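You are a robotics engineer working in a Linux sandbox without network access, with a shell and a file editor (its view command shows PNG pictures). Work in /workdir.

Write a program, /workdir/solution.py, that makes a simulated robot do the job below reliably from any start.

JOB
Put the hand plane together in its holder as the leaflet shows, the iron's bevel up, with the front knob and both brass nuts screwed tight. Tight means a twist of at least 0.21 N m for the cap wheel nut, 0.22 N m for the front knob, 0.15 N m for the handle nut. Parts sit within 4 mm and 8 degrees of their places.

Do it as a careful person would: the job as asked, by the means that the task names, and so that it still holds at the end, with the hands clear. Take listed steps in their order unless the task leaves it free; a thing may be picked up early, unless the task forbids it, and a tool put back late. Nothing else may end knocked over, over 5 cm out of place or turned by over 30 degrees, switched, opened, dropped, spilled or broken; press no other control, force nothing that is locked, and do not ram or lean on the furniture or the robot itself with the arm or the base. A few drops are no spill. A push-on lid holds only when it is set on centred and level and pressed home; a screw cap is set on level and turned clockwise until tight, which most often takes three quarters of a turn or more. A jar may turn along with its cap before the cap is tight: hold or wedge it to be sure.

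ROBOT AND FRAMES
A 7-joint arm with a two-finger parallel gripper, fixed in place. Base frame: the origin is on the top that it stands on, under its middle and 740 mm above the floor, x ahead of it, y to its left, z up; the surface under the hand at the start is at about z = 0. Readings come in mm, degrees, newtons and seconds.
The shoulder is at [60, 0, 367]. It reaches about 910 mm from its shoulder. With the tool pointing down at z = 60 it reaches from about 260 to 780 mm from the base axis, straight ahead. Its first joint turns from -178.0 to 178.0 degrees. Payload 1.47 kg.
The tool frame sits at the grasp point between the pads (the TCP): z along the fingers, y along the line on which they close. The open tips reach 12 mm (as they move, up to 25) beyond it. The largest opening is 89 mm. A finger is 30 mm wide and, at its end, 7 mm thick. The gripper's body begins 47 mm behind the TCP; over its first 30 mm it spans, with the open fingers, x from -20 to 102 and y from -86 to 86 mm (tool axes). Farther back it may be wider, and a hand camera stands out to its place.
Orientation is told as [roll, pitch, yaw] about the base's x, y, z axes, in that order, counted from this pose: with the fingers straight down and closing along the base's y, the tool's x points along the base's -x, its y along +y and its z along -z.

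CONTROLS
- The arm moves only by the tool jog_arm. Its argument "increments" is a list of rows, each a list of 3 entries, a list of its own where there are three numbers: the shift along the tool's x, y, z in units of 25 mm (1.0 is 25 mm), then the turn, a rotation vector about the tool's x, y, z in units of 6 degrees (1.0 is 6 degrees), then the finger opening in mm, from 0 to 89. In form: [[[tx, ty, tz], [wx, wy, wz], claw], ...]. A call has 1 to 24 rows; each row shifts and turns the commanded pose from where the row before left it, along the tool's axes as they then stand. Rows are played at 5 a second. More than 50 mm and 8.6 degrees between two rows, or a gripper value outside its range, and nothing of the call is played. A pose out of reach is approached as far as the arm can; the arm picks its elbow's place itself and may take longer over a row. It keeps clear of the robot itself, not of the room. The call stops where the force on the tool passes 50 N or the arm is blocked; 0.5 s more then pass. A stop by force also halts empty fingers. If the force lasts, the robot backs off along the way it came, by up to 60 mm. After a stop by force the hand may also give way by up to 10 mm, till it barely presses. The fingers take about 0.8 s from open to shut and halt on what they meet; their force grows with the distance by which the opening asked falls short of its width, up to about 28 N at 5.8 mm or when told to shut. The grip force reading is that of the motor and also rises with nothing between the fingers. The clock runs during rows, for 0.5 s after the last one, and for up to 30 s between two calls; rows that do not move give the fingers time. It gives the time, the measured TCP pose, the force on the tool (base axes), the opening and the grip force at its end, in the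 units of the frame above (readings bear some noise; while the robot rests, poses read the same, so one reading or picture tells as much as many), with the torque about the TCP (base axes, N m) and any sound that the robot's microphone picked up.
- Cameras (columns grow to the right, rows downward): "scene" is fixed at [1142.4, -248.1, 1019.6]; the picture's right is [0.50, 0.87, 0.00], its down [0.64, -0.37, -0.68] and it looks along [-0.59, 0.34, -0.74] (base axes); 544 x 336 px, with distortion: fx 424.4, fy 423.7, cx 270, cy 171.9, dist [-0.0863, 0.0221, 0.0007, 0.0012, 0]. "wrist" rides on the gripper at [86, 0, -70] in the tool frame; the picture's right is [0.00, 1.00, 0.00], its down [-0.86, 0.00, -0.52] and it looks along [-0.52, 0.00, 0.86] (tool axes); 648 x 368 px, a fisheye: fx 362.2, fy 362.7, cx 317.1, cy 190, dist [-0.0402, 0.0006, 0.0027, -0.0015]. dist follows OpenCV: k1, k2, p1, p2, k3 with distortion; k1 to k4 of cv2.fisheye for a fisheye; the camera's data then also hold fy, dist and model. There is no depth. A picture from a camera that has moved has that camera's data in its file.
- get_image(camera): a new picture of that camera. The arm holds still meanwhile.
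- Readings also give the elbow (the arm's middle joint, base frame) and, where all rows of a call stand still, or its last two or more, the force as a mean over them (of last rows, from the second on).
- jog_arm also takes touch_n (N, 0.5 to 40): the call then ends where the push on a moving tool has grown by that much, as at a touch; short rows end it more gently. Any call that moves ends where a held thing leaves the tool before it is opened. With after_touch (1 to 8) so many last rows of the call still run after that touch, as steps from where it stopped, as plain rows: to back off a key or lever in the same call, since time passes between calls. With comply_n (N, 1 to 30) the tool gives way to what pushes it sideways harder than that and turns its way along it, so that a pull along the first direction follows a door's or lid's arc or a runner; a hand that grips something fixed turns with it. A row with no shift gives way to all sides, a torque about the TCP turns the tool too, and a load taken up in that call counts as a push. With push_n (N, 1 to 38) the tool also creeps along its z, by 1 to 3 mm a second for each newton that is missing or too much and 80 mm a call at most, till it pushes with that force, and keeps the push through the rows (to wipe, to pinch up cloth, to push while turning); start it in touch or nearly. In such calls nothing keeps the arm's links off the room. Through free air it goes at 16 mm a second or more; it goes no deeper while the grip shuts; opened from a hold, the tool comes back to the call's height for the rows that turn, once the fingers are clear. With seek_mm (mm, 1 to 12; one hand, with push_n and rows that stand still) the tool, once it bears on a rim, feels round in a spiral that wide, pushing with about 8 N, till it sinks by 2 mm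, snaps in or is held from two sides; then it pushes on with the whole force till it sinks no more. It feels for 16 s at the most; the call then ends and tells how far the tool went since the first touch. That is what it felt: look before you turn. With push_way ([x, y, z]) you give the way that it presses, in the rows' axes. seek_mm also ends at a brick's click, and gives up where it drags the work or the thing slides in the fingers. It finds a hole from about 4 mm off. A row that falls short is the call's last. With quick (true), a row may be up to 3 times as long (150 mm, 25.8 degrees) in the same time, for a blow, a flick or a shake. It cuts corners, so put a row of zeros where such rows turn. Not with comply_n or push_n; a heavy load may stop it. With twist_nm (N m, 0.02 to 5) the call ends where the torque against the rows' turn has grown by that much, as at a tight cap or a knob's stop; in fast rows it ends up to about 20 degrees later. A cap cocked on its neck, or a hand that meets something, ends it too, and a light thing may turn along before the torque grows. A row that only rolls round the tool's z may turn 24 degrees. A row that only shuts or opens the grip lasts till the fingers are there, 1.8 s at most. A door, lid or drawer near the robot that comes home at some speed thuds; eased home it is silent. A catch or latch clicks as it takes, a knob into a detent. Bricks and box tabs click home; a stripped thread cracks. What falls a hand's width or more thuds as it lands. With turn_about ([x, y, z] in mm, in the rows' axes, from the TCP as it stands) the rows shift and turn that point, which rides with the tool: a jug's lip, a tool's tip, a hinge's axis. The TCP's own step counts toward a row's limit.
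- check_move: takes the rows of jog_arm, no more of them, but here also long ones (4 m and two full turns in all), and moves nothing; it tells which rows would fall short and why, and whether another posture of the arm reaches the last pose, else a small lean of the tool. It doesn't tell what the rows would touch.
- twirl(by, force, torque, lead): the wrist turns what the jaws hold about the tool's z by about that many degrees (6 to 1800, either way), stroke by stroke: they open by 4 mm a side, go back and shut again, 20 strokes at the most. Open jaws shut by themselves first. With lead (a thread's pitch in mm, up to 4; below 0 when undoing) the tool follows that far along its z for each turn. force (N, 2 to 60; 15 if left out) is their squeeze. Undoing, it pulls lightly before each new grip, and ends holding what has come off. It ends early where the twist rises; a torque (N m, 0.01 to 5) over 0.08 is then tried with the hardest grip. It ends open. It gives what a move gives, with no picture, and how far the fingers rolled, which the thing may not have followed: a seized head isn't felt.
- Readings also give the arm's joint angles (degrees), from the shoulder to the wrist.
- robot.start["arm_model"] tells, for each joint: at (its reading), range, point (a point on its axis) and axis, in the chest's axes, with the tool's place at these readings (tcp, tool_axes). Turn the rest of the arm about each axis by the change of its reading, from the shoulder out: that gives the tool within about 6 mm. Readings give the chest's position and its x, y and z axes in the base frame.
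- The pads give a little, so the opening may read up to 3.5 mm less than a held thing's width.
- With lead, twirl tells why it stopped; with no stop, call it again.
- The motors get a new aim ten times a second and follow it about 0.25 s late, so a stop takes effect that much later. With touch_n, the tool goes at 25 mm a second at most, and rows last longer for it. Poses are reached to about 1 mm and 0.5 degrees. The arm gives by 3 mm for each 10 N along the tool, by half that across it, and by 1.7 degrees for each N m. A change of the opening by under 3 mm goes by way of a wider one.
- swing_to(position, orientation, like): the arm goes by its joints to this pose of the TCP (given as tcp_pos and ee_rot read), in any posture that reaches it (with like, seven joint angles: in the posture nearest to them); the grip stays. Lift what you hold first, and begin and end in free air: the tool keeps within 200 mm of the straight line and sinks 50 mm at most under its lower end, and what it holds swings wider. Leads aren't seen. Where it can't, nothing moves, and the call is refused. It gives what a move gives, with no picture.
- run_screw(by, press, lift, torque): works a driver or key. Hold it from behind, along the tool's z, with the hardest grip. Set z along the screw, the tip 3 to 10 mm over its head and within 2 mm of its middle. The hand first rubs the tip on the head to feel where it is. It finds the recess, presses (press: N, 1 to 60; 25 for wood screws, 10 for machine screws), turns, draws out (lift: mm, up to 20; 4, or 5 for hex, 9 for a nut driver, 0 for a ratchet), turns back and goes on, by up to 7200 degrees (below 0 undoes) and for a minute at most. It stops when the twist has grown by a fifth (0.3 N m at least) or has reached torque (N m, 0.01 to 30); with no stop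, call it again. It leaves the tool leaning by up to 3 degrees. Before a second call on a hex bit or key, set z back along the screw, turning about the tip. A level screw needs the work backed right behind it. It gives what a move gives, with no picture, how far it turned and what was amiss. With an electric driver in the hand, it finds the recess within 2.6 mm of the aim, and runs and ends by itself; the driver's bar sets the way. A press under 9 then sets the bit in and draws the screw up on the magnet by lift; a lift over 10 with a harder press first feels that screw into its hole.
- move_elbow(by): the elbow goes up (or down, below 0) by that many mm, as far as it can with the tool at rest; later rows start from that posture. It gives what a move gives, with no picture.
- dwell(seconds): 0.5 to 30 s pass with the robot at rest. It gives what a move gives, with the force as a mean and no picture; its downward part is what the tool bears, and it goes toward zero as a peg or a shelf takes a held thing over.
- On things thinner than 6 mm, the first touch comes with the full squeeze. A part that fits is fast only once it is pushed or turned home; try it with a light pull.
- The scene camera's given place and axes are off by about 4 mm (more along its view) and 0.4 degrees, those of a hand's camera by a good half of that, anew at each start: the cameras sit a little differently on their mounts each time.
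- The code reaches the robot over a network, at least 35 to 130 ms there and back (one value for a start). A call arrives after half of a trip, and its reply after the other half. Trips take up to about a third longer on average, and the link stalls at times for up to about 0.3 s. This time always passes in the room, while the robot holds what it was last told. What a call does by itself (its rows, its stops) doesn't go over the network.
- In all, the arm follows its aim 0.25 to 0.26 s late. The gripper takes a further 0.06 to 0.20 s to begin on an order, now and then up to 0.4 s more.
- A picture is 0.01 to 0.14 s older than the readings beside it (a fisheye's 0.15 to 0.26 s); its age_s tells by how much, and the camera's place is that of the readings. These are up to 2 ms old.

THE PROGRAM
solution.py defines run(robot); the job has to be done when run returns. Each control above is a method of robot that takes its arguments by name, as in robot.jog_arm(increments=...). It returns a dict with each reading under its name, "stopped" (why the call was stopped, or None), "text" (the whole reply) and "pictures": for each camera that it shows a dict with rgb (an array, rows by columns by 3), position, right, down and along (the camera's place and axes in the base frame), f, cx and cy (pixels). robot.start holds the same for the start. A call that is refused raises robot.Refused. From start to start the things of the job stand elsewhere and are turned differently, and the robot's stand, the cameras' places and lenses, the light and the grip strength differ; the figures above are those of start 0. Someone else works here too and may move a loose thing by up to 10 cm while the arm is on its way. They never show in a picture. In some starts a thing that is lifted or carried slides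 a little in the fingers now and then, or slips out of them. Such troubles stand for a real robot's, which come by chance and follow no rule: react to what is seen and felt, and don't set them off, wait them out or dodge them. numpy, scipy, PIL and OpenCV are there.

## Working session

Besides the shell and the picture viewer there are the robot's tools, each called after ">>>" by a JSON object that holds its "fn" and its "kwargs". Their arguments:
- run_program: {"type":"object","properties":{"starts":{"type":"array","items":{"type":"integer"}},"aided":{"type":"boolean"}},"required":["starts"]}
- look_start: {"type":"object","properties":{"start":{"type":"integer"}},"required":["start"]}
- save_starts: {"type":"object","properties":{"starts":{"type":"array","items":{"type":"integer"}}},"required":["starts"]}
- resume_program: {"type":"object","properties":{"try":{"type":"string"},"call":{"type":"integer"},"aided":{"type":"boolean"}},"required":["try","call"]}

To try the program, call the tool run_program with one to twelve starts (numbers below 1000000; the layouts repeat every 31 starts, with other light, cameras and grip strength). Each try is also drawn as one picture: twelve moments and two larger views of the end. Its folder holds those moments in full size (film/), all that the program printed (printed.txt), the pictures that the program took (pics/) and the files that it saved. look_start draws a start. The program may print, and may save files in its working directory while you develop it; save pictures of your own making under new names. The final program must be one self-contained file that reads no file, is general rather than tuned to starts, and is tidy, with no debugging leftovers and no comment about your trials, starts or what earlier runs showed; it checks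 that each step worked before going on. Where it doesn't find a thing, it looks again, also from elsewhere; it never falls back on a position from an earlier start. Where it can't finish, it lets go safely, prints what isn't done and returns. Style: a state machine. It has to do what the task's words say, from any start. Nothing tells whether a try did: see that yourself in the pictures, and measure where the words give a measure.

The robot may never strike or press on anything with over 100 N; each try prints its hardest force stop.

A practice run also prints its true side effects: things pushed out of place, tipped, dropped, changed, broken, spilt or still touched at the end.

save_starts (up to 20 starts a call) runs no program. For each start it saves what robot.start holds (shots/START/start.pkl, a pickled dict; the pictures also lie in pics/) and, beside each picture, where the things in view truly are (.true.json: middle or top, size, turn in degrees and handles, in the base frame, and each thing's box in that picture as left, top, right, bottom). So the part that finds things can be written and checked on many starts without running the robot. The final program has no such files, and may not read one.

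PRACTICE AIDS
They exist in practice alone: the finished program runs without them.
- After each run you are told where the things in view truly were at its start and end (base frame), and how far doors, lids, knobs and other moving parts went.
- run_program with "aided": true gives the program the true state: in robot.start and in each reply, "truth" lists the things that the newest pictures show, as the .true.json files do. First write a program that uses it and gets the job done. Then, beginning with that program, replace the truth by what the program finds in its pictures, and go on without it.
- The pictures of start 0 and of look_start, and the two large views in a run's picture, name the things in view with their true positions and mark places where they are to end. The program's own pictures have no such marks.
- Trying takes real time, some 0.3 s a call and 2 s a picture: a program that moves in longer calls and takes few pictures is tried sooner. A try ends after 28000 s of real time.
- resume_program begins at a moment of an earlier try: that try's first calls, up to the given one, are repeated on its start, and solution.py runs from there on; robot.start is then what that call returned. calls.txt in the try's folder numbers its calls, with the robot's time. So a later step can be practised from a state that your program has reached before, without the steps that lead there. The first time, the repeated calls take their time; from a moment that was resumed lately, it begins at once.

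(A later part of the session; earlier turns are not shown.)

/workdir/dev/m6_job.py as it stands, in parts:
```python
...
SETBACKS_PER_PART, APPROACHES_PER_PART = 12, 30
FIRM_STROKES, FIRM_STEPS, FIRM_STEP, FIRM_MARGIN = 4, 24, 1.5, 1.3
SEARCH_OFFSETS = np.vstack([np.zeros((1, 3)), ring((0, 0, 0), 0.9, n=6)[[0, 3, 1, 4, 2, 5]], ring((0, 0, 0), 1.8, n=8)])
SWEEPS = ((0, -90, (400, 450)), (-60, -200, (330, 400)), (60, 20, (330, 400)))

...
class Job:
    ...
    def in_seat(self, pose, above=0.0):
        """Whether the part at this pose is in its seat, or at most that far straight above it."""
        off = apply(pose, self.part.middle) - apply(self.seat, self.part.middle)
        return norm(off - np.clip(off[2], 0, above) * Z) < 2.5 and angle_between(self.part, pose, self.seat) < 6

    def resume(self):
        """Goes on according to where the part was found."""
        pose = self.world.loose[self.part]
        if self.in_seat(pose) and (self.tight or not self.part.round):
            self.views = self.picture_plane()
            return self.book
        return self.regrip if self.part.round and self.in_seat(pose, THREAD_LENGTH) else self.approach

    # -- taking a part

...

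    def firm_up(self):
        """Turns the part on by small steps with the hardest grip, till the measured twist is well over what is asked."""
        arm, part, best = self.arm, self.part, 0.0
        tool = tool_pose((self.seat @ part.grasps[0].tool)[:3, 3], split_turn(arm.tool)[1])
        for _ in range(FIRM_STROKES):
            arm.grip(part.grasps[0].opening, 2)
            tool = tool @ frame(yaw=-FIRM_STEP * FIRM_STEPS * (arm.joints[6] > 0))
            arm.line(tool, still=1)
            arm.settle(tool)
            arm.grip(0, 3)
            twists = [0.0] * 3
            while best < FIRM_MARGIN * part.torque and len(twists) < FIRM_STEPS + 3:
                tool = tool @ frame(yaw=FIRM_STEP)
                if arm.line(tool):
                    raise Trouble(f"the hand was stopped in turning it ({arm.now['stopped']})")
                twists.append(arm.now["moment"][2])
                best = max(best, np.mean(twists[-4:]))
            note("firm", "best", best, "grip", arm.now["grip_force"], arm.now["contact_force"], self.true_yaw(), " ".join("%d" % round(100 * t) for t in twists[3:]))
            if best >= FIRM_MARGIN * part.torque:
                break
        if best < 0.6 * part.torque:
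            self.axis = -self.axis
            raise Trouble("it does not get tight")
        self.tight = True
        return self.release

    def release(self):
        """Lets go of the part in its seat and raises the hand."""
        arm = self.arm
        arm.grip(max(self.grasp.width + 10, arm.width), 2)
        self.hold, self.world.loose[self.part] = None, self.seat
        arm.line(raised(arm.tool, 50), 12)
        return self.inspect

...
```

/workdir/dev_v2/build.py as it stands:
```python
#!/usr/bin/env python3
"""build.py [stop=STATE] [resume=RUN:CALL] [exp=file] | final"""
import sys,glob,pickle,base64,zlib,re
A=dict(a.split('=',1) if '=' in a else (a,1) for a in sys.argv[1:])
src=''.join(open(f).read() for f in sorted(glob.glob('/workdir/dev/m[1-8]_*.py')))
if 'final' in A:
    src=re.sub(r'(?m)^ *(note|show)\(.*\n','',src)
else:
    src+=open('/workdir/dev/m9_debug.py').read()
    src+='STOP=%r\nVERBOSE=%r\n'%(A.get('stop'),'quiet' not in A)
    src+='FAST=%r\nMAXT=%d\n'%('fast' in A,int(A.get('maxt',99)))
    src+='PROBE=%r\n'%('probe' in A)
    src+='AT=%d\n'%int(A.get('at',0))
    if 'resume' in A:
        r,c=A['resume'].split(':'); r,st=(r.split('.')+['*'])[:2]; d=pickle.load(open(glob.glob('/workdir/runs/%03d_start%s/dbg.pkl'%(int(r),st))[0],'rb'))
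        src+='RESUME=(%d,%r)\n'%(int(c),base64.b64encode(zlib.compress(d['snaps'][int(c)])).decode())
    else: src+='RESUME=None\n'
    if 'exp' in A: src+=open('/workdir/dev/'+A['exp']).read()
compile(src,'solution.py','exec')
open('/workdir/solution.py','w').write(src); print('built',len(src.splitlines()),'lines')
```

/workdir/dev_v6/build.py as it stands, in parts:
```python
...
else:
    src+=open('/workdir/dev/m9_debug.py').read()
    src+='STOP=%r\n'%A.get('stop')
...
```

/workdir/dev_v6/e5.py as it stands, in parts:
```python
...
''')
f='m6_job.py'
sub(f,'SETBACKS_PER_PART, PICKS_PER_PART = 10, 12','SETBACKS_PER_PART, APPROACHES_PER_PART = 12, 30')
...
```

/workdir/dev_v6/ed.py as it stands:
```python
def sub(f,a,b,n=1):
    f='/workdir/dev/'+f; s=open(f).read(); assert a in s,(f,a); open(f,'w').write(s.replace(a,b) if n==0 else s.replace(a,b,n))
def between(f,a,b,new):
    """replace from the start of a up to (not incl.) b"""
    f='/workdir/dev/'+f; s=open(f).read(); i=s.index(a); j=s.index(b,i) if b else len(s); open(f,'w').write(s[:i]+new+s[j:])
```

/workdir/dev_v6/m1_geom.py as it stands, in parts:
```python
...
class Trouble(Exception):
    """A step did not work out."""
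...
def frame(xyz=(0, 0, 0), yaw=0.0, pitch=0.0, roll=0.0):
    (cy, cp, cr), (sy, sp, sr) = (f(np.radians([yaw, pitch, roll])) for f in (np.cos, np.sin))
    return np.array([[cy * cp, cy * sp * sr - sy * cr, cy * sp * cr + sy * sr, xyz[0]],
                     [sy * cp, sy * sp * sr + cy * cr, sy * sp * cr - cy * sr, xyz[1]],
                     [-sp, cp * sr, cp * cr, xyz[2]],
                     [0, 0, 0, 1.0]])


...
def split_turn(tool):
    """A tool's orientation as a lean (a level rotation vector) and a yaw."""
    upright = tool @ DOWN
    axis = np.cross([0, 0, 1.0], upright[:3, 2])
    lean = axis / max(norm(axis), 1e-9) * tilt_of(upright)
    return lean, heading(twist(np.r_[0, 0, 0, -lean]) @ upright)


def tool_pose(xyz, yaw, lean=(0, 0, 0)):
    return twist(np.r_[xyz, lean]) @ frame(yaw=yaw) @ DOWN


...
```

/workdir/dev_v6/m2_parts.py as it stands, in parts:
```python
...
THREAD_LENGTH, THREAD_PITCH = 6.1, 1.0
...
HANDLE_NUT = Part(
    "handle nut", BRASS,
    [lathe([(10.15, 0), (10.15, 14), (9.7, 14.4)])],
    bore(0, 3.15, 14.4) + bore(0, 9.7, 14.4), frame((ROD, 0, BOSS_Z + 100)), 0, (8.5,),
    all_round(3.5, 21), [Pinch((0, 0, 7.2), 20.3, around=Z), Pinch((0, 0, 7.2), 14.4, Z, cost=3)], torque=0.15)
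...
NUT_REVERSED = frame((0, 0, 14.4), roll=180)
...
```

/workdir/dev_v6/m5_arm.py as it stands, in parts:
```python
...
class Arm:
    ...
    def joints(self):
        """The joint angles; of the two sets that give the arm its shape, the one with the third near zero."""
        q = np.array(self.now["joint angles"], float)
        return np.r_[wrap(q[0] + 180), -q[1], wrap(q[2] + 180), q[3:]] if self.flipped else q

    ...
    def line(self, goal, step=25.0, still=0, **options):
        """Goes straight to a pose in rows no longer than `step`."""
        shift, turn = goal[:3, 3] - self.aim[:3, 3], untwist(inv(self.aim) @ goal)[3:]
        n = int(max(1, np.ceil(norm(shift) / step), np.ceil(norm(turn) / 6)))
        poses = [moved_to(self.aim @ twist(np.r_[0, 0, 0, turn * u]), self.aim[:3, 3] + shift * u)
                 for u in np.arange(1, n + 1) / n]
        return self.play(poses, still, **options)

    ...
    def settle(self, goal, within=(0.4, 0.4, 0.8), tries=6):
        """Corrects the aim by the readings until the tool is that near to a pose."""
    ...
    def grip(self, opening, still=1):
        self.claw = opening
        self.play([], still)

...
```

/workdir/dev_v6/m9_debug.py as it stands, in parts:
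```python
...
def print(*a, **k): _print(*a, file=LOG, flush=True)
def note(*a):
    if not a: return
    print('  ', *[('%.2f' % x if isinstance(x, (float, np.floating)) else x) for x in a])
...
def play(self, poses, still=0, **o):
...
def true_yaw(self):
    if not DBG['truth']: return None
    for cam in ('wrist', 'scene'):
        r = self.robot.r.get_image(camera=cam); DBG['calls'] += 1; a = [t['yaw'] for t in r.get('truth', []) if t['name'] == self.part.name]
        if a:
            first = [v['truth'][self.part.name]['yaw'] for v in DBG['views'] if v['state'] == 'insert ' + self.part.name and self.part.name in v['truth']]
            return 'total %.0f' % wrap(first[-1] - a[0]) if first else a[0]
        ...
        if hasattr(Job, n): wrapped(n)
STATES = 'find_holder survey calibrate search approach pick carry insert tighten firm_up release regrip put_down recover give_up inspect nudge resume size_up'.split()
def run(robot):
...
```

```bash
cd /workdir/dev; python3 - <<'E'
from ed import *
between('m6_job.py','    def firm_up(self):','    def release(self):','''    def grip_afresh(self):
        """Takes the screwed part anew with the hardest grip, and with room for the wrist to turn on."""
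        arm, grasp = self.arm, self.part.grasps[0]
        arm.grip(grasp.opening, 2)
        tool = tool_pose((self.seat @ grasp.tool)[:3, 3], split_turn(arm.tool)[1] + 72 * (arm.joints[6] > 0))
        arm.line(tool, still=1)
        arm.settle(tool)
        arm.grip(0, 3)

    def firm_up(self):
        """Turns the part on by small steps, till the twist read between them is well over what is asked."""
        arm, part, best = self.arm, self.part, 0.0
        for _ in range(FIRM_STROKES):
            self.grip_afresh()
            twists = [0.0] * 3
            for _ in range(FIRM_STEPS):
                if arm.line(arm.aim @ frame(yaw=FIRM_STEP)):
                    raise Trouble(f"the hand was stopped in turning it ({arm.now['stopped']})")
                twists.append(arm.now["moment"][2])
                best = max(best, np.mean(twists[-4:]))
                if best >= FIRM_MARGIN * part.torque:
                    return self.count_as_tight(best)
            note("firm", "best", best, "grip", arm.now["grip_force"], arm.now["contact_force"], self.true_yaw(), " ".join("%d" % round(100 * t) for t in twists[3:]))
        if best < 0.6 * part.torque:
            self.axis = -self.axis
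            raise Trouble("it does not get tight")
        return self.force_home

    def force_home(self):
        """Where the fingers slip, they twist hardest in a steady turn: sees how high the twist rises in one."""
        arm, part = self.arm, self.part
        for factor in TWIST_FACTORS:
            self.grip_afresh()
            stopped = arm.play([arm.aim @ frame(yaw=3 * k) for k in range(1, 25)], twist_nm=factor * part.torque)
            note("steady", factor, stopped, arm.now["joint angles"][6], self.true_yaw())
            if stopped:
                return self.count_as_tight(factor * part.torque)
        raise Trouble("the fingers slip before it is tight")

    def count_as_tight(self, twist_reached):
        print(f"{self.part.name}: tightened with {twist_reached:.2f} N m")
        self.tight = True
        return self.release

''')
sub('m6_job.py','FIRM_STROKES, FIRM_STEPS, FIRM_STEP, FIRM_MARGIN = 4, 24, 1.5, 1.3\n','FIRM_STROKES, FIRM_STEPS, FIRM_STEP, FIRM_MARGIN = 4, 24, 1.5, 1.3\nTWIST_FACTORS = (1.6, 1.6, 1.5, 1.5, 1.4, 1.3, 1.2, 1.1, 1.1, 1.05, 1.0, 1.0)\n')
sub('m6_job.py','''            return self.book
        return self.regrip if''','''            return self.book
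        if self.part is HANDLE_NUT and self.in_seat(pose @ NUT_REVERSED, THREAD_LENGTH):
            self.axis = Z  # if it does not lift off its rod, it is on its thread after all
        return self.regrip if''')
sub('m9_debug.py','tighten firm_up release','tighten firm_up force_home release')
E
grep -n "def frame" -A8 m1_geom.py; grep -n "def tool_pose" -A5 m*.py; grep -n "def split_turn" -A8 m1_geom.py; grep -n "^DOWN" m1_geom.py; grep -n "NUT_REVERSED =" m*.py; grep -h "torque against\|twist" ../runs/040_start15/log.txt | head -3 | cut -c1-700
```

```text
22:def frame(xyz=(0, 0, 0), yaw=0.0, pitch=0.0, roll=0.0):
23-    (cy, cp, cr), (sy, sp, sr) = (f(np.radians([yaw, pitch, roll])) for f in (np.cos, np.sin))
24-    return np.array([[cy * cp, cy * sp * sr - sy * cr, cy * sp * cr + sy * sr, xyz[0]],
25-                     [sy * cp, sy * sp * sr + cy * cr, sy * sp * cr - cy * sr, xyz[1]],
26-                     [-sp, cp * sr, cp * cr, xyz[2]],
27-                     [0, 0, 0, 1.0]])
28-
29-
30-def twist(six):
m1_geom.py:86:def tool_pose(xyz, yaw, lean=(0, 0, 0)):
m1_geom.py-87-    return twist(np.r_[xyz, lean]) @ frame(yaw=yaw) @ DOWN
m1_geom.py-88-
m1_geom.py-89-
m1_geom.py-90-def box_points(low, high, step=12.0):
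m1_geom.py-91-    """Points on the surface of a box."""
78:def split_turn(tool):
79-    """A tool's orientation as a lean (a level rotation vector) and a yaw."""
80-    upright = tool @ DOWN
81-    axis = np.cross([0, 0, 1.0], upright[:3, 2])
82-    lean = axis / max(norm(axis), 1e-9) * tilt_of(upright)
83-    return lean, heading(twist(np.r_[0, 0, 0, -lean]) @ upright)
84-
85-
86-def tool_pose(xyz, yaw, lean=(0, 0, 0)):
75:DOWN = np.diag([-1.0, 1.0, -1.0, 1.0])
m2_parts.py:206:NUT_REVERSED = frame((0, 0, 14.4), roll=180)
    #867 jog_arm {'twist_nm': 0.15} t: 1686.7 | tcp_pos: [606.8, 399.9, 146.6] | ee_rot: [0.1, 0.1, -135.8] | moment: [-0.07, -0.07, -0.03] | gripper_width: 20.4 | stopped in row 7: the torque grew by the amount asked; the commanded pose is now the measured one
    #878 jog_arm {'twist_nm': 0.18} t: 1704.0 | tcp_pos: [606.6, 399.6, 147.0] | ee_rot: [0.0, 0.0, 176.7] | moment: [-0.06, -0.02, 0.17] | gripper_width: 20.9
    #884 jog_arm {'twist_nm': 0.21} t: 1720.2 | tcp_pos: [606.6, 399.8, 147.6] | ee_rot: [0.0, 0.3, -131.8] | moment: [-0.05, 0.03, 0.08] | gripper_width: 20.6
```

```bash
cd /workdir/dev; ./build.py
```

```text
built 2112 lines
```

>>> {"fn": "run_program", "kwargs": {"starts": [15,30,75,92,93,94,95,96,97,98,99,100], "aided": true}}

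```text
start 15: the program ran to its end; ended at 1879 s after 983 calls; force stops 0; side effects: none; picture: runs/041_start15/film.png
truly, at the start (base frame, mm): depth adjuster middle [565.0, 266.0, 10.0], turned 65.0 degrees; plane iron middle [275.0, 218.0, 16.0], turned 2.0 degrees; lever cap middle [256.0, 519.0, 10.0], turned -4.0 degrees; mouth lever middle [697.0, 194.0, 10.0], turned 161.0 degrees; plane handle middle [751.0, 424.0, 50.0], turned -85.0 degrees; cap wheel nut middle [376.0, 286.0, 14.0], turned -169.0 degrees; front knob middle [706.0, 285.0, 27.0], turned 176.0 degrees; handle nut middle [681.0, 145.0, 8.0], turned 8.0 degrees; plane body middle [500.0, 400.0, 67.0], turned 0.0 degrees; leaflet middle [542.0, 623.0, 133.0], turned 1.0 degrees
truly, at the end (base frame, mm): depth adjuster middle [529.0, 399.0, 22.0], turned -1.0 degrees; plane iron middle [486.0, 400.0, 25.0], turned 0.0 degrees; lever cap middle [479.0, 400.0, 37.0], turned 0.0 degrees; mouth lever middle [384.0, 401.0, 28.0], turned 0.0 degrees; plane handle middle [606.0, 400.0, 68.0], turned -1.0 degrees; cap wheel nut middle [468.0, 400.0, 53.0], turned 134.0 degrees; front knob middle [395.0, 400.0, 47.0], turned 51.0 degrees; handle nut middle [606.0, 399.0, 125.0], turned 17.0 degrees; plane body middle [500.0, 400.0, 67.0], turned 0.0 degrees; iron rest middle [276.0, 218.0, 7.0], turned 2.0 degrees; leaflet middle [542.0, 623.0, 133.0], turned 1.0 degrees
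TROUBLE carry depth adjuster the arm was stopped on its way (stopped i ; TROUBLE carry front knob the arm was stopped on its way (stopped in ro ; END calls 983 t 1879.2 pictures 136 cpu 77 ; FITTED 8 troubles 2

start 30: the program ran to its end; ended at 1378 s after 634 calls; force stops 0; side effects: none; picture: runs/041_start30/film.png
truly, at the start (base frame, mm): depth adjuster middle [417.0, 147.0, 10.0], turned 11.0 degrees; plane iron middle [112.0, 274.0, 16.0], turned 11.0 degrees; lever cap middle [231.0, 337.0, 10.0], turned -4.0 degrees; mouth lever middle [512.0, 117.0, 10.0], turned 25.0 degrees; plane handle middle [538.0, 230.0, 50.0], turned -167.0 degrees; cap wheel nut middle [286.0, 212.0, 14.0], turned 34.0 degrees; front knob middle [596.0, 130.0, 27.0], turned -28.0 degrees; handle nut middle [661.0, 314.0, 8.0], turned -115.0 degrees; plane body middle [450.0, 350.0, 67.0], turned 0.0 degrees; leaflet middle [453.0, 531.0, 133.0], turned 3.0 degrees; iron rest middle [113.0, 274.0, 7.0], turned 11.0 degrees
truly, at the end (base frame, mm): depth adjuster middle [480.0, 349.0, 22.0], turned 0.0 degrees; plane iron middle [436.0, 349.0, 26.0], turned 0.0 degrees; lever cap middle [429.0, 350.0, 37.0], turned 0.0 degrees; mouth lever middle [333.0, 349.0, 28.0], turned 0.0 degrees; plane handle middle [538.0, 230.0, 50.0], turned -167.0 degrees; cap wheel nut middle [418.0, 350.0, 53.0], turned -130.0 degrees; front knob middle [529.0, 188.0, 17.0], turned 66.0 degrees; handle nut middle [661.0, 314.0, 8.0], turned -115.0 degrees; plane body middle [450.0, 349.0, 67.0], turned 0.0 degrees; leaflet middle [453.0, 531.0, 133.0], turned 3.0 degrees
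t ; TROUBLE nudge front knob the hand does not get to it ; TROUBLE nudge front knob the hand does not get to it ; TROUBLE nudge front knob the hand does not get to it ; TROUBLE nudge front knob the hand does not get to it ; TROUBLE nudge front knob the hand does not get to it ; TROUBLE nudge front knob the hand does not get to it ; END calls 634 t 1378.4 pictures 120 cpu 274 ; FITTED 5 troubles 13

start 75: the program ran to its end; ended at 2275 s after 1097 calls; force stops 0; side effects: none; picture: runs/041_start75/film.png
truly, at the start (base frame, mm): depth adjuster middle [242.0, 89.0, 10.0], turned 17.0 degrees; plane iron middle [180.0, -12.0, 16.0], turned -48.0 degrees; lever cap middle [342.0, 251.0, 10.0], turned -47.0 degrees; mouth lever middle [362.0, -147.0, 10.0], turned -164.0 degrees; plane handle middle [743.0, -187.0, 50.0], turned 135.0 degrees; cap wheel nut middle [343.0, 11.0, 14.0], turned -92.0 degrees; front knob middle [517.0, -227.0, 27.0], turned -121.0 degrees; handle nut middle [619.0, -249.0, 8.0], turned -85.0 degrees; plane body middle [495.0, 0.0, 67.0], turned -45.0 degrees; leaflet middle [629.0, 139.0, 133.0], turned -40.0 degrees; iron rest middle [181.0, -12.0, 7.0], turned -48.0 degrees
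truly, at the end (base frame, mm): depth adjuster middle [516.0, -20.0, 22.0], turned -45.0 degrees; plane iron middle [485.0, 11.0, 26.0], turned -46.0 degrees; lever cap middle [480.0, 16.0, 37.0], turned -45.0 degrees; mouth lever middle [412.0, 83.0, 28.0], turned -45.0 degrees; plane handle middle [570.0, -75.0, 68.0], turned -46.0 degrees; cap wheel nut middle [472.0, 23.0, 53.0], turned -176.0 degrees; front knob middle [421.0, 75.0, 47.0], turned 176.0 degrees; handle nut middle [570.0, -75.0, 125.0], turned -172.0 degrees; plane body middle [495.0, 0.0, 67.0], turned -45.0 degrees; leaflet middle [629.0, 139.0, 133.0], turned -40.0 degrees; iron rest middle [181.0, -12.0, 7.0], turned -48.0 degrees
ROUBLE carry plane handle the arm was stopped on its way (stopped in  ; TROUBLE put_down plane handle the arm was stopped on its way (stopped  ; TROUBLE pick plane handle the fingers did not get to it ; TROUBLE pick plane handle the fingers did not get to it ; TROUBLE carry handle nut the arm was stopped on its way (stopped in ro ; END calls 1097 t 2275.0 pictures 175 cpu 127 ; FITTED 8 troubles 6

start 92: the program ran to its end; ended at 1206 s after 496 calls; force stops 0; side effects: none; picture: runs/041_start92/film.png
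truly, at the start (base frame, mm): depth adjuster middle [417.0, 147.0, 10.0], turned 11.0 degrees; plane iron middle [112.0, 274.0, 16.0], turned 11.0 degrees; lever cap middle [231.0, 337.0, 10.0], turned -4.0 degrees; mouth lever middle [512.0, 117.0, 10.0], turned 25.0 degrees; plane handle middle [538.0, 230.0, 50.0], turned -167.0 degrees; cap wheel nut middle [286.0, 212.0, 14.0], turned 34.0 degrees; front knob middle [596.0, 130.0, 27.0], turned -28.0 degrees; handle nut middle [661.0, 314.0, 8.0], turned -115.0 degrees
truly, at the end (base frame, mm): depth adjuster middle [479.0, 350.0, 22.0], turned 0.0 degrees; plane iron middle [436.0, 351.0, 25.0], turned 0.0 degrees; lever cap middle [429.0, 350.0, 37.0], turned 0.0 degrees; mouth lever middle [334.0, 350.0, 28.0], turned 0.0 degrees; plane handle middle [557.0, 350.0, 68.0], turned 0.0 degrees; cap wheel nut middle [418.0, 350.0, 53.0], turned -23.0 degrees; front knob middle [345.0, 350.0, 47.0], turned -107.0 degrees; handle nut middle [556.0, 350.0, 125.0], turned -101.0 degrees; plane body middle [450.0, 350.0, 67.0], turned 0.0 degrees; leaflet middle [453.0, 531.0, 133.0], turned 3.0 degrees; iron rest middle [113.0, 274.0, 7.0], turned 11.0 degrees
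TROUBLE pick depth adjuster the hand was stopped in lifting (stopped i ; END calls 496 t 1205.5 pictures 107 cpu 57 ; FITTED 8 troubles 1

start 93: the program ran to its end; ended at 735 s after 336 calls; force stops 0; side effects: none; picture: runs/041_start93/film.png
truly, at the start (base frame, mm): depth adjuster middle [305.0, 146.0, 10.0], turned 123.0 degrees; plane iron middle [171.0, 269.0, 16.0], turned 17.0 degrees; lever cap middle [225.0, 397.0, 10.0], turned 16.0 degrees; mouth lever middle [678.0, 380.0, 10.0], turned -108.0 degrees; plane handle middle [574.0, 255.0, 50.0], turned 17.0 degrees; cap wheel nut middle [456.0, 242.0, 14.0], turned -107.0 degrees; front knob middle [669.0, 253.0, 27.0], turned -23.0 degrees; handle nut middle [720.0, 257.0, 8.0], turned 0.0 degrees; iron rest middle [172.0, 269.0, 7.0], turned 17.0 degrees; leaflet middle [347.0, 551.0, 133.0], turned -1.0 degrees; plane body middle [450.0, 350.0, 67.0], turned 0.0 degrees
truly, at the end (base frame, mm): depth adjuster middle [479.0, 349.0, 22.0], turned 0.0 degrees; plane iron middle [435.0, 349.0, 25.0], turned 0.0 degrees; lever cap middle [431.0, 350.0, 38.0], turned 0.0 degrees; mouth lever middle [678.0, 380.0, 10.0], turned -108.0 degrees; plane handle middle [574.0, 255.0, 50.0], turned 17.0 degrees; cap wheel nut middle [507.0, 139.0, 15.0], turned -105.0 degrees; front knob middle [669.0, 253.0, 27.0], turned -23.0 degrees; handle nut middle [720.0, 257.0, 8.0], turned 0.0 degrees; plane body middle [450.0, 350.0, 67.0], turned 0.0 degrees; leaflet middle [347.0, 551.0, 133.0], turned -1.0 degrees
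 it down ; TROUBLE put_down cap wheel nut there is no room to set it down ; TROUBLE put_down cap wheel nut there is no room to set it down ; TROUBLE put_down cap wheel nut there is no room to set it down ; TROUBLE put_down cap wheel nut there is no room to set it down ; TROUBLE put_down cap wheel nut there is no room to set it down ; END calls 336 t 734.6 pictures 95 cpu 177 ; FITTED 3 troubles 15

start 94: the program ran to its end; ended at 1231 s after 539 calls; force stops 0; side effects: none; picture: runs/041_start94/film.png
truly, at the start (base frame, mm): depth adjuster middle [216.0, 277.0, 10.0], turned 90.0 degrees; plane iron middle [300.0, 212.0, 16.0], turned 13.0 degrees; lever cap middle [297.0, 351.0, 10.0], turned -11.0 degrees; mouth lever middle [505.0, 204.0, 10.0], turned -93.0 degrees; plane handle middle [743.0, 132.0, 50.0], turned 60.0 degrees; cap wheel nut middle [450.0, 197.0, 14.0], turned 30.0 degrees; front knob middle [603.0, 209.0, 27.0], turned 140.0 degrees; handle nut middle [671.0, 85.0, 8.0], turned 133.0 degrees; iron rest middle [301.0, 213.0, 7.0], turned 13.0 degrees; leaflet middle [479.0, 549.0, 133.0], turned 0.0 degrees
truly, at the end (base frame, mm): depth adjuster middle [529.0, 350.0, 22.0], turned 0.0 degrees; plane iron middle [485.0, 349.0, 26.0], turned 0.0 degrees; lever cap middle [479.0, 350.0, 37.0], turned 0.0 degrees; mouth lever middle [383.0, 350.0, 28.0], turned 0.0 degrees; plane handle middle [606.0, 349.0, 68.0], turned -1.0 degrees; cap wheel nut middle [468.0, 349.0, 53.0], turned -25.0 degrees; front knob middle [395.0, 349.0, 47.0], turned 88.0 degrees; handle nut middle [606.0, 350.0, 125.0], turned 145.0 degrees; plane body middle [500.0, 349.0, 67.0], turned 0.0 degrees; iron rest middle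 [301.0, 213.0, 7.0], turned 13.0 degrees; leaflet middle [479.0, 549.0, 133.0], turned 0.0 degrees
END calls 539 t 1230.8 pictures 105 cpu 51 ; FITTED 8 troubles 0

start 95: the program ran to its end; ended at 1292 s after 615 calls; force stops 0; side effects: none; picture: runs/041_start95/film.png
truly, at the start (base frame, mm): depth adjuster middle [387.0, 263.0, 10.0], turned -154.0 degrees; plane iron middle [214.0, 189.0, 16.0], turned -19.0 degrees; lever cap middle [94.0, 346.0, 10.0], turned -14.0 degrees; mouth lever middle [446.0, 69.0, 10.0], turned -120.0 degrees; plane handle middle [644.0, 134.0, 50.0], turned -71.0 degrees; cap wheel nut middle [349.0, 177.0, 14.0], turned 85.0 degrees; front knob middle [462.0, 136.0, 27.0], turned -85.0 degrees; handle nut middle [634.0, 349.0, 8.0], turned 156.0 degrees; plane body middle [400.0, 350.0, 67.0], turned 0.0 degrees; leaflet middle [350.0, 524.0, 133.0], turned 3.0 degrees; iron rest middle [215.0, 189.0, 7.0], turned -19.0 degrees
truly, at the end (base frame, mm): depth adjuster middle [428.0, 349.0, 22.0], turned 0.0 degrees; plane iron middle [385.0, 349.0, 25.0], turned 0.0 degrees; lever cap middle [379.0, 350.0, 37.0], turned 0.0 degrees; mouth lever middle [283.0, 350.0, 28.0], turned -1.0 degrees; plane handle middle [506.0, 350.0, 68.0], turned -1.0 degrees; cap wheel nut middle [368.0, 350.0, 53.0], turned 35.0 degrees; front knob middle [295.0, 350.0, 47.0], turned -165.0 degrees; handle nut middle [506.0, 349.0, 125.0], turned 167.0 degrees; plane body middle [400.0, 350.0, 67.0], turned 0.0 degrees; iron rest middle [215.0, 189.0, 7.0], turned -19.0 degrees; leaflet middle [350.0, 524.0, 133.0], turned 3.0 degrees
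END calls 615 t 1291.7 pictures 98 cpu 44 ; FITTED 8 troubles 0

start 96: the program ran to its end; ended at 1204 s after 564 calls; force stops 0; side effects: none; picture: runs/041_start96/film.png
truly, at the start (base frame, mm): depth adjuster middle [598.0, -32.0, 10.0], turned -118.0 degrees; plane iron middle [820.0, -86.0, 16.0], turned 172.0 degrees; lever cap middle [721.0, -233.0, 10.0], turned 156.0 degrees; mouth lever middle [625.0, 98.0, 10.0], turned 20.0 degrees; plane handle middle [203.0, -344.0, 50.0], turned 3.0 degrees; cap wheel nut middle [535.0, -41.0, 14.0], turned -178.0 degrees; front knob middle [436.0, 30.0, 27.0], turned 149.0 degrees; handle nut middle [271.0, -127.0, 8.0], turned -176.0 degrees; leaflet middle [487.0, -396.0, 133.0], turned -176.0 degrees; plane body middle [500.0, -200.0, 67.0], turned -180.0 degrees
truly, at the end (base frame, mm): depth adjuster middle [471.0, -199.0, 22.0], turned 179.0 degrees; plane iron middle [514.0, -199.0, 25.0], turned 180.0 degrees; lever cap middle [520.0, -199.0, 37.0], turned 179.0 degrees; mouth lever middle [616.0, -201.0, 28.0], turned 179.0 degrees; plane handle middle [394.0, -200.0, 68.0], turned 179.0 degrees; cap wheel nut middle [531.0, -200.0, 53.0], turned 167.0 degrees; front knob middle [604.0, -200.0, 47.0], turned 100.0 degrees; handle nut middle [393.0, -200.0, 125.0], turned 75.0 degrees; plane body middle [499.0, -200.0, 67.0], turned 180.0 degrees; leaflet middle [487.0, -396.0, 133.0], turned -176.0 degrees; iron rest middle [819.0, -86.0, 7.0], turned 172.0 degrees
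END calls 564 t 1203.6 pictures 109 cpu 50 ; FITTED 8 troubles 0

start 97: the program ran to its end; ended at 1494 s after 735 calls; force stops 0; side effects: none; picture: runs/041_start97/film.png
truly, at the start (base frame, mm): depth adjuster middle [379.0, 215.0, 10.0], turned 168.0 degrees; plane iron middle [171.0, 206.0, 16.0], turned -35.0 degrees; lever cap middle [165.0, 523.0, 10.0], turned -28.0 degrees; mouth lever middle [266.0, 298.0, 10.0], turned 74.0 degrees; plane handle middle [699.0, 371.0, 50.0], turned -32.0 degrees; cap wheel nut middle [512.0, 280.0, 14.0], turned 5.0 degrees; front knob middle [516.0, 204.0, 27.0], turned 105.0 degrees; handle nut middle [703.0, 313.0, 8.0], turned 95.0 degrees; iron rest middle [172.0, 205.0, 7.0], turned -35.0 degrees; plane body middle [450.0, 400.0, 67.0], turned 0.0 degrees; leaflet middle [467.0, 580.0, 133.0], turned -1.0 degrees
truly, at the end (base frame, mm): depth adjuster middle [479.0, 400.0, 22.0], turned 0.0 degrees; plane iron middle [436.0, 401.0, 25.0], turned 0.0 degrees; lever cap middle [429.0, 401.0, 37.0], turned 0.0 degrees; mouth lever middle [333.0, 400.0, 28.0], turned 0.0 degrees; plane handle middle [557.0, 400.0, 68.0], turned -1.0 degrees; cap wheel nut middle [418.0, 400.0, 53.0], turned -154.0 degrees; front knob middle [345.0, 401.0, 47.0], turned 21.0 degrees; handle nut middle [556.0, 400.0, 125.0], turned 164.0 degrees; plane body middle [450.0, 400.0, 67.0], turned 0.0 degrees; leaflet middle [467.0, 580.0, 133.0], turned -1.0 degrees; iron rest middle [172.0, 205.0, 7.0], turned -35.0 degrees
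TROUBLE pick cap wheel nut it does not lie where it was seen ; END calls 735 t 1494.0 pictures 120 cpu 60 ; FITTED 8 troubles 1

start 98: the program ran to its end; ended at 1416 s after 642 calls; force stops 0; side effects: none; picture: runs/041_start98/film.png
truly, at the start (base frame, mm): depth adjuster middle [184.0, 408.0, 10.0], turned -63.0 degrees; plane iron middle [212.0, 182.0, 16.0], turned 38.0 degrees; lever cap middle [164.0, 293.0, 10.0], turned -8.0 degrees; mouth lever middle [327.0, -33.0, 10.0], turned -94.0 degrees; plane handle middle [678.0, 273.0, 50.0], turned 49.0 degrees; cap wheel nut middle [528.0, 172.0, 14.0], turned 21.0 degrees; front knob middle [539.0, 100.0, 27.0], turned 144.0 degrees; handle nut middle [751.0, 220.0, 8.0], turned 154.0 degrees; leaflet middle [480.0, 494.0, 133.0], turned -6.0 degrees; plane body middle [450.0, 300.0, 67.0], turned 0.0 degrees; iron rest middle [213.0, 183.0, 7.0], turned 38.0 degrees
truly, at the end (base frame, mm): depth adjuster middle [479.0, 299.0, 22.0], turned 0.0 degrees; plane iron middle [436.0, 299.0, 25.0], turned 0.0 degrees; lever cap middle [430.0, 301.0, 37.0], turned 0.0 degrees; mouth lever middle [333.0, 300.0, 28.0], turned 0.0 degrees; plane handle middle [557.0, 300.0, 68.0], turned 0.0 degrees; cap wheel nut middle [418.0, 300.0, 53.0], turned -93.0 degrees; front knob middle [345.0, 300.0, 47.0], turned 88.0 degrees; handle nut middle [556.0, 300.0, 125.0], turned -137.0 degrees; plane body middle [450.0, 300.0, 67.0], turned 0.0 degrees; iron rest middle [213.0, 183.0, 7.0], turned 38.0 degrees; leaflet middle [480.0, 494.0, 133.0], turned -6.0 degrees
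TROUBLE pick mouth lever it does not lie where it was seen ; END calls 642 t 1415.5 pictures 117 cpu 63 ; FITTED 8 troubles 1

start 99: the program ran to its end; ended at 485 s after 261 calls; force stops 0; side effects: none; picture: runs/041_start99/film.png
truly, at the start (base frame, mm): depth adjuster middle [296.0, 249.0, 10.0], turned -42.0 degrees; plane iron middle [21.0, 273.0, 16.0], turned -13.0 degrees; lever cap middle [98.0, 487.0, 10.0], turned -33.0 degrees; mouth lever middle [758.0, 270.0, 10.0], turned 53.0 degrees; plane handle middle [389.0, 262.0, 50.0], turned 170.0 degrees; cap wheel nut middle [379.0, 203.0, 14.0], turned -157.0 degrees; front knob middle [479.0, 197.0, 27.0], turned 27.0 degrees; handle nut middle [609.0, 164.0, 8.0], turned 35.0 degrees; plane body middle [350.0, 350.0, 67.0], turned 0.0 degrees; leaflet middle [384.0, 565.0, 133.0], turned 2.0 degrees
truly, at the end (base frame, mm): depth adjuster middle [380.0, 350.0, 22.0], turned 0.0 degrees; plane iron middle [6.0, 234.0, 3.0], turned -27.0 degrees; lever cap middle [98.0, 487.0, 10.0], turned -33.0 degrees; mouth lever middle [758.0, 270.0, 10.0], turned 53.0 degrees; plane handle middle [389.0, 262.0, 50.0], turned 170.0 degrees; cap wheel nut middle [379.0, 203.0, 14.0], turned -157.0 degrees; front knob middle [479.0, 197.0, 27.0], turned 27.0 degrees; handle nut middle [609.0, 164.0, 8.0], turned 35.0 degrees; iron rest middle [31.0, 299.0, 7.0], turned -20.0 degrees; plane body middle [350.0, 350.0, 67.0], turned 0.0 degrees; leaflet middle [384.0, 565.0, 133.0], turned 2.0 degrees
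o it ; TROUBLE nudge plane iron the hand does not get to it ; TROUBLE nudge plane iron the hand does not get to it ; TROUBLE nudge plane iron the hand does not get to it ; TROUBLE nudge plane iron the hand does not get to it ; TROUBLE nudge plane iron the hand does not get to it ; TROUBLE nudge plane iron the hand does not get to it ; END calls 261 t 485.4 pictures 87 cpu 85 ; FITTED 1 troubles 13

start 100: the program ran to its end; ended at 1428 s after 684 calls; force stops 0; side effects: none; picture: runs/041_start100/film.png
truly, at the start (base frame, mm): depth adjuster middle [308.0, -121.0, 10.0], turned -177.0 degrees; plane iron middle [188.0, -21.0, 16.0], turned -37.0 degrees; lever cap middle [385.0, 94.0, 10.0], turned -8.0 degrees; mouth lever middle [624.0, -387.0, 10.0], turned -49.0 degrees; plane handle middle [776.0, -363.0, 50.0], turned -25.0 degrees; cap wheel nut middle [334.0, -187.0, 14.0], turned 67.0 degrees; front knob middle [472.0, -361.0, 27.0], turned -74.0 degrees; handle nut middle [583.0, -462.0, 8.0], turned 71.0 degrees; leaflet middle [683.0, -19.0, 133.0], turned -43.0 degrees; plane body middle [495.0, -141.0, 67.0], turned -45.0 degrees; iron rest middle [188.0, -22.0, 7.0], turned -37.0 degrees
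truly, at the end (base frame, mm): depth adjuster middle [515.0, -162.0, 22.0], turned -45.0 degrees; plane iron middle [485.0, -131.0, 25.0], turned -45.0 degrees; lever cap middle [481.0, -126.0, 37.0], turned -46.0 degrees; mouth lever middle [412.0, -59.0, 28.0], turned -45.0 degrees; plane handle middle [570.0, -216.0, 68.0], turned -46.0 degrees; cap wheel nut middle [472.0, -119.0, 53.0], turned -56.0 degrees; front knob middle [421.0, -67.0, 47.0], turned -142.0 degrees; handle nut middle [570.0, -216.0, 125.0], turned 93.0 degrees; plane body middle [495.0, -141.0, 67.0], turned -45.0 degrees; leaflet middle [683.0, -19.0, 133.0], turned -43.0 degrees; iron rest middle [188.0, -22.0, 7.0], turned -37.0 degrees
END calls 684 t 1427.8 pictures 118 cpu 62 ; FITTED 8 troubles 0
```

```bash
cd /workdir; f(){ grep -v "hypothesis\|^   stock\|truth-held" $1 | cut -c1-210; }; f runs/041_start30/log.txt | sed -n '/size_up front knob/,$p' | head -70
```

```text
[482 t=821 v70] size_up front knob
[482 t=821 v70] approach front knob
   grasp True w 38 lean 0.00 cost 0.00 stood True
      truth front knob [596.0, 130.0, 27.0] -28.0 0 [0.0, 53.0]
   located [596.01 129.45] 0.00 0.93
[485 t=824 v71] pick front knob
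      truth front knob [520.0, 168.0, 17.0] 64.0 80 [-13.0, 48.0]
   located [595.94 129.54] 0.00 0.00
   TROUBLE pick front knob it does not lie where it was seen
front knob: it does not lie where it was seen
[487 t=826 v72] recover front knob
[489 t=829 v72] search front knob
      truth front knob [529.0, 188.0, 17.0] 66.0 80 [-13.0, 48.0]
   examine [528.54 187.04  10.  ]
   exam 0
   found 0.82 73 74 75
[501 t=856 v76] resume front knob
[501 t=856 v76] approach front knob
[501 t=856 v76] nudge front knob
   TROUBLE nudge front knob the hand does not get to it
front knob: the hand does not get to it
[501 t=856 v76] recover front knob
[503 t=876 v76] search front knob
   examine [529.47 186.69  10.  ]
   exam 1
   found 0.82 77 78 79
[513 t=901 v80] resume front knob
[513 t=901 v80] approach front knob
[513 t=901 v80] nudge front knob
   TROUBLE nudge front knob the hand does not get to it
front knob: the hand does not get to it
[513 t=901 v80] recover front knob
[515 t=920 v80] search front knob
   examine [529.57 186.84  10.  ]
   exam 2
   found 0.81 81 82 83
[525 t=945 v84] resume front knob
[525 t=945 v84] approach front knob
[525 t=945 v84] nudge front knob
   TROUBLE nudge front knob the hand does not get to it
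front knob: the hand does not get to it
[525 t=945 v84] recover front knob
[527 t=968 v84] search front knob
   examine [529.96 186.6   10.  ]
   exam 3
   found 0.81 85 86 87
[537 t=993 v88] resume front knob
[537 t=993 v88] approach front knob
[537 t=993 v88] nudge front knob
   TROUBLE nudge front knob the hand does not get to it
front knob: the hand does not get to it
[537 t=993 v88] recover front knob
[539 t=1015 v88] search front knob
   examine [529.87 186.61  10.  ]
   exam 4
   found 0.81 89 90 91
[549 t=1040 v92] resume front knob
[549 t=1040 v92] approach front knob
[549 t=1040 v92] nudge front knob
   TROUBLE nudge front knob the hand does not get to it
front knob: the hand does not get to it
[549 t=1040 v92] recover front knob
[551 t=1062 v92] search front knob
   examine [529.91 186.97  10.  ]
   exam 5
   found 0.80 93 94 95
[561 t=1087 v96] resume front knob
[561 t=1087 v96] approach front knob
[561 t=1087 v96] nudge front knob
   TROUBLE nudge front knob the hand does not get to it
```

```bash
cd /workdir; f(){ grep -v "hypothesis\|^   stock\|truth-held" $1 | cut -c1-210; }; f runs/041_start93/log.txt | sed -n '/size_up cap wheel/,$p' | head -60
```

```text
[227 t=428 v64] size_up cap wheel nut
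[227 t=428 v64] approach cap wheel nut
   grasp True w 30 lean 0.00 cost 0.00 stood True
      truth cap wheel nut [456.0, 242.0, 14.0] -107.0 0 [0.0, 28.0]
   located [455.48 242.03] 0.00 0.93
[230 t=430 v65] pick cap wheel nut
   located [455.81 241.95] 0.00 0.80
   gripped 30.10 22.80 [1.5, -0.4, 1.0] [-0.17 -0.08  0.33 -0.1  -0.2   0.2 ]
   lifted 30.10 [0.1, -0.8, -1.2]
[238 t=441 v67] carry cap wheel nut
    #239 stopped stopped in row 11: the held thing left the tool; the commanded pose is now the measured one
   TROUBLE carry cap wheel nut the arm was stopped on its way (stopped in row 11: the held thing left the tool; the commanded pose is now the measured one)
cap wheel nut: the arm was stopped on its way (stopped in row 11: the held thing left the tool; the commanded pose is now the measured one)
[239 t=444 v67] recover cap wheel nut
[241 t=446 v67] search cap wheel nut
      truth cap wheel nut [484.0, 232.0, 14.0] -173.0 180 [0.0, 28.0]
   examine [483.28 232.64  10.  ]
   exam 2
   found 0.86 70 71 72
[259 t=478 v73] resume cap wheel nut
[259 t=478 v73] approach cap wheel nut
   grasp False w 29 lean 40.00 cost 29.28 stood False
[262 t=491 v73] pick cap wheel nut
   located [484.3  231.55] -38.68 0.60
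   gripped 29.40 22.80 [0.1, 0.2, 0.0] [-0.19  0.1   0.03  0.14  0.2   0.15]
      truth cap wheel nut [484.0, 232.0, 14.0] -172.0 180 [0.0, 28.0]
   lifted 29.40 [0.0, 0.6, -0.7]
[274 t=505 v75] put_down cap wheel nut
   hold 0.00 0.00 match 1.02 width 29.40 gap 34.23
   unwound [ 35.3  -6.7   2.  141.2 -61.9  33.3 -79.6] [32.3, -8.2, -5.0, 118.0, -0.5, 70.0, -79.4]
    #281 stopped stopped in row 6: the force on the tool changed by
   put down [-2.05 -0.32  0.24 -0.11 -0.14  0.08] tilt 78.16 low 7.97
[285 t=537 v76] search cap wheel nut
      truth cap wheel nut [507.0, 139.0, 15.0] -105.0 90 [-6.0, 36.0]
   examine [505.54 141.81  10.  ]
   exam 3
   found 0.86 77 78 79
[297 t=570 v80] resume cap wheel nut
[297 t=570 v80] approach cap wheel nut
   grasp False w 29 lean 20.00 cost 3.32 stood False
[300 t=582 v80] pick cap wheel nut
   located [521.1  135.71] 74.20 0.78
   gripped 29.30 23.20 [-0.4, -0.6, -0.1] [ 0.4  -0.13  0.43 -0.07  0.1   0.08]
      truth cap wheel nut [507.0, 139.0, 15.0] -104.0 90 [-6.0, 36.0]
   lifted 29.30 [-0.1, 0.6, -0.4]
[309 t=594 v82] put_down cap wheel nut
   hold 0.00 0.00 match 1.10 width 29.30 gap 19.56
   TROUBLE put_down cap wheel nut there is no room to set it down
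cap wheel nut: there is no room to set it down
[310 t=594 v83] recover cap wheel nut
[311 t=604 v83] put_down cap wheel nut
   hold 0.00 0.00 match 1.10 width 29.30 gap 19.56
   TROUBLE put_down cap wheel nut there is no room to set it down
cap wheel nut: there is no room to set it down
[312 t=604 v84] recover cap wheel nut
[313 t=615 v84] put_down cap wheel nut
   hold 0.00 0.00 match 1.10 width 29.30 gap 19.46
   TROUBLE put_down cap wheel nut there is no room to set it down
cap wheel nut: there is no room to set it down
[314 t=615 v85] recover cap wheel nut
```

```bash
cd /workdir; f(){ grep -v "hypothesis\|^   stock\|truth-held" $1 | cut -c1-210; }; f runs/041_start99/log.txt | sed -n '/size_up plane iron/,$p' | head -70
```

```text
[111 t=223 v33] size_up plane iron
      truth plane iron [21.0, 273.0, 16.0] -13.0 0 [14.0, 19.0]
[118 t=244 v35] approach plane iron
   grasp False w 51 lean 16.35 cost 9.32 stood True
   located [ 20.61 272.98] -13.32 1.00
[121 t=252 v36] pick plane iron
   located [ 20.47 273.52] -13.20 0.98
   gripped 50.80 27.80 [0.4, -0.1, 0.7] [ 0.27 -0.05 -0.06  0.03  0.34  0.12]
      truth plane iron [21.0, 273.0, 16.0] -15.0 0 [14.0, 19.0]
   lifted 50.80 [0.3, 0.0, -0.4]
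[134 t=268 v38] put_down plane iron
   hold 9.00 0.00 match 0.12 width 50.80 gap 39.48
    #136 stopped stopped in row 1: the held thing left the tool; the commanded pose is now the measured one
   TROUBLE put_down plane iron the arm was stopped on its way (stopped in row 1: the held thing left the tool; the commanded pose is now the measured one)
plane iron: the arm was stopped on its way (stopped in row 1: the held thing left the tool; the commanded pose is now the measured one)
[136 t=269 v39] recover plane iron
[138 t=272 v39] search plane iron
      truth plane iron [6.0, 234.0, 3.0] -27.0 0 [0.0, 5.0]
   examine [ 32.77 306.89  10.  ]
   exam 0
   found 0.76 40 41 42
[150 t=297 v43] resume plane iron
[150 t=297 v43] approach plane iron
[150 t=297 v43] nudge plane iron
   TROUBLE nudge plane iron the hand does not get to it
plane iron: the hand does not get to it
[150 t=297 v43] recover plane iron
[152 t=302 v43] search plane iron
   examine [ 15.48 227.36  10.  ]
   exam 1
   found 0.71 44 45 46
[160 t=313 v47] resume plane iron
[160 t=313 v47] approach plane iron
[160 t=313 v47] nudge plane iron
   TROUBLE nudge plane iron the hand does not get to it
plane iron: the hand does not get to it
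[160 t=313 v47] recover plane iron
[162 t=318 v47] search plane iron
   examine [ 16.02 227.69  10.  ]
   exam 2
   found 0.71 48 49 50
[170 t=330 v51] resume plane iron
[170 t=330 v51] approach plane iron
[170 t=330 v51] nudge plane iron
   TROUBLE nudge plane iron the hand does not get to it
plane iron: the hand does not get to it
[170 t=330 v51] recover plane iron
[172 t=335 v51] search plane iron
   examine [ 15.99 227.36  10.  ]
   exam 3
   found 0.62 52 53 54
[180 t=346 v55] resume plane iron
[180 t=346 v55] approach plane iron
[180 t=346 v55] nudge plane iron
   TROUBLE nudge plane iron the hand does not get to it
plane iron: the hand does not get to it
[180 t=346 v55] recover plane iron
[182 t=352 v55] search plane iron
   examine [ 16.48 227.    10.  ]
   exam 4
   found 0.65 56 57 58
[190 t=364 v59] resume plane iron
[190 t=364 v59] approach plane iron
[190 t=364 v59] nudge plane iron
   TROUBLE nudge plane iron the hand does not get to it
plane iron: the hand does not get to it
[190 t=364 v59] recover plane iron
[192 t=368 v59] search plane iron
   examine [ 16.7  227.56  10.  ]
   exam 5
```

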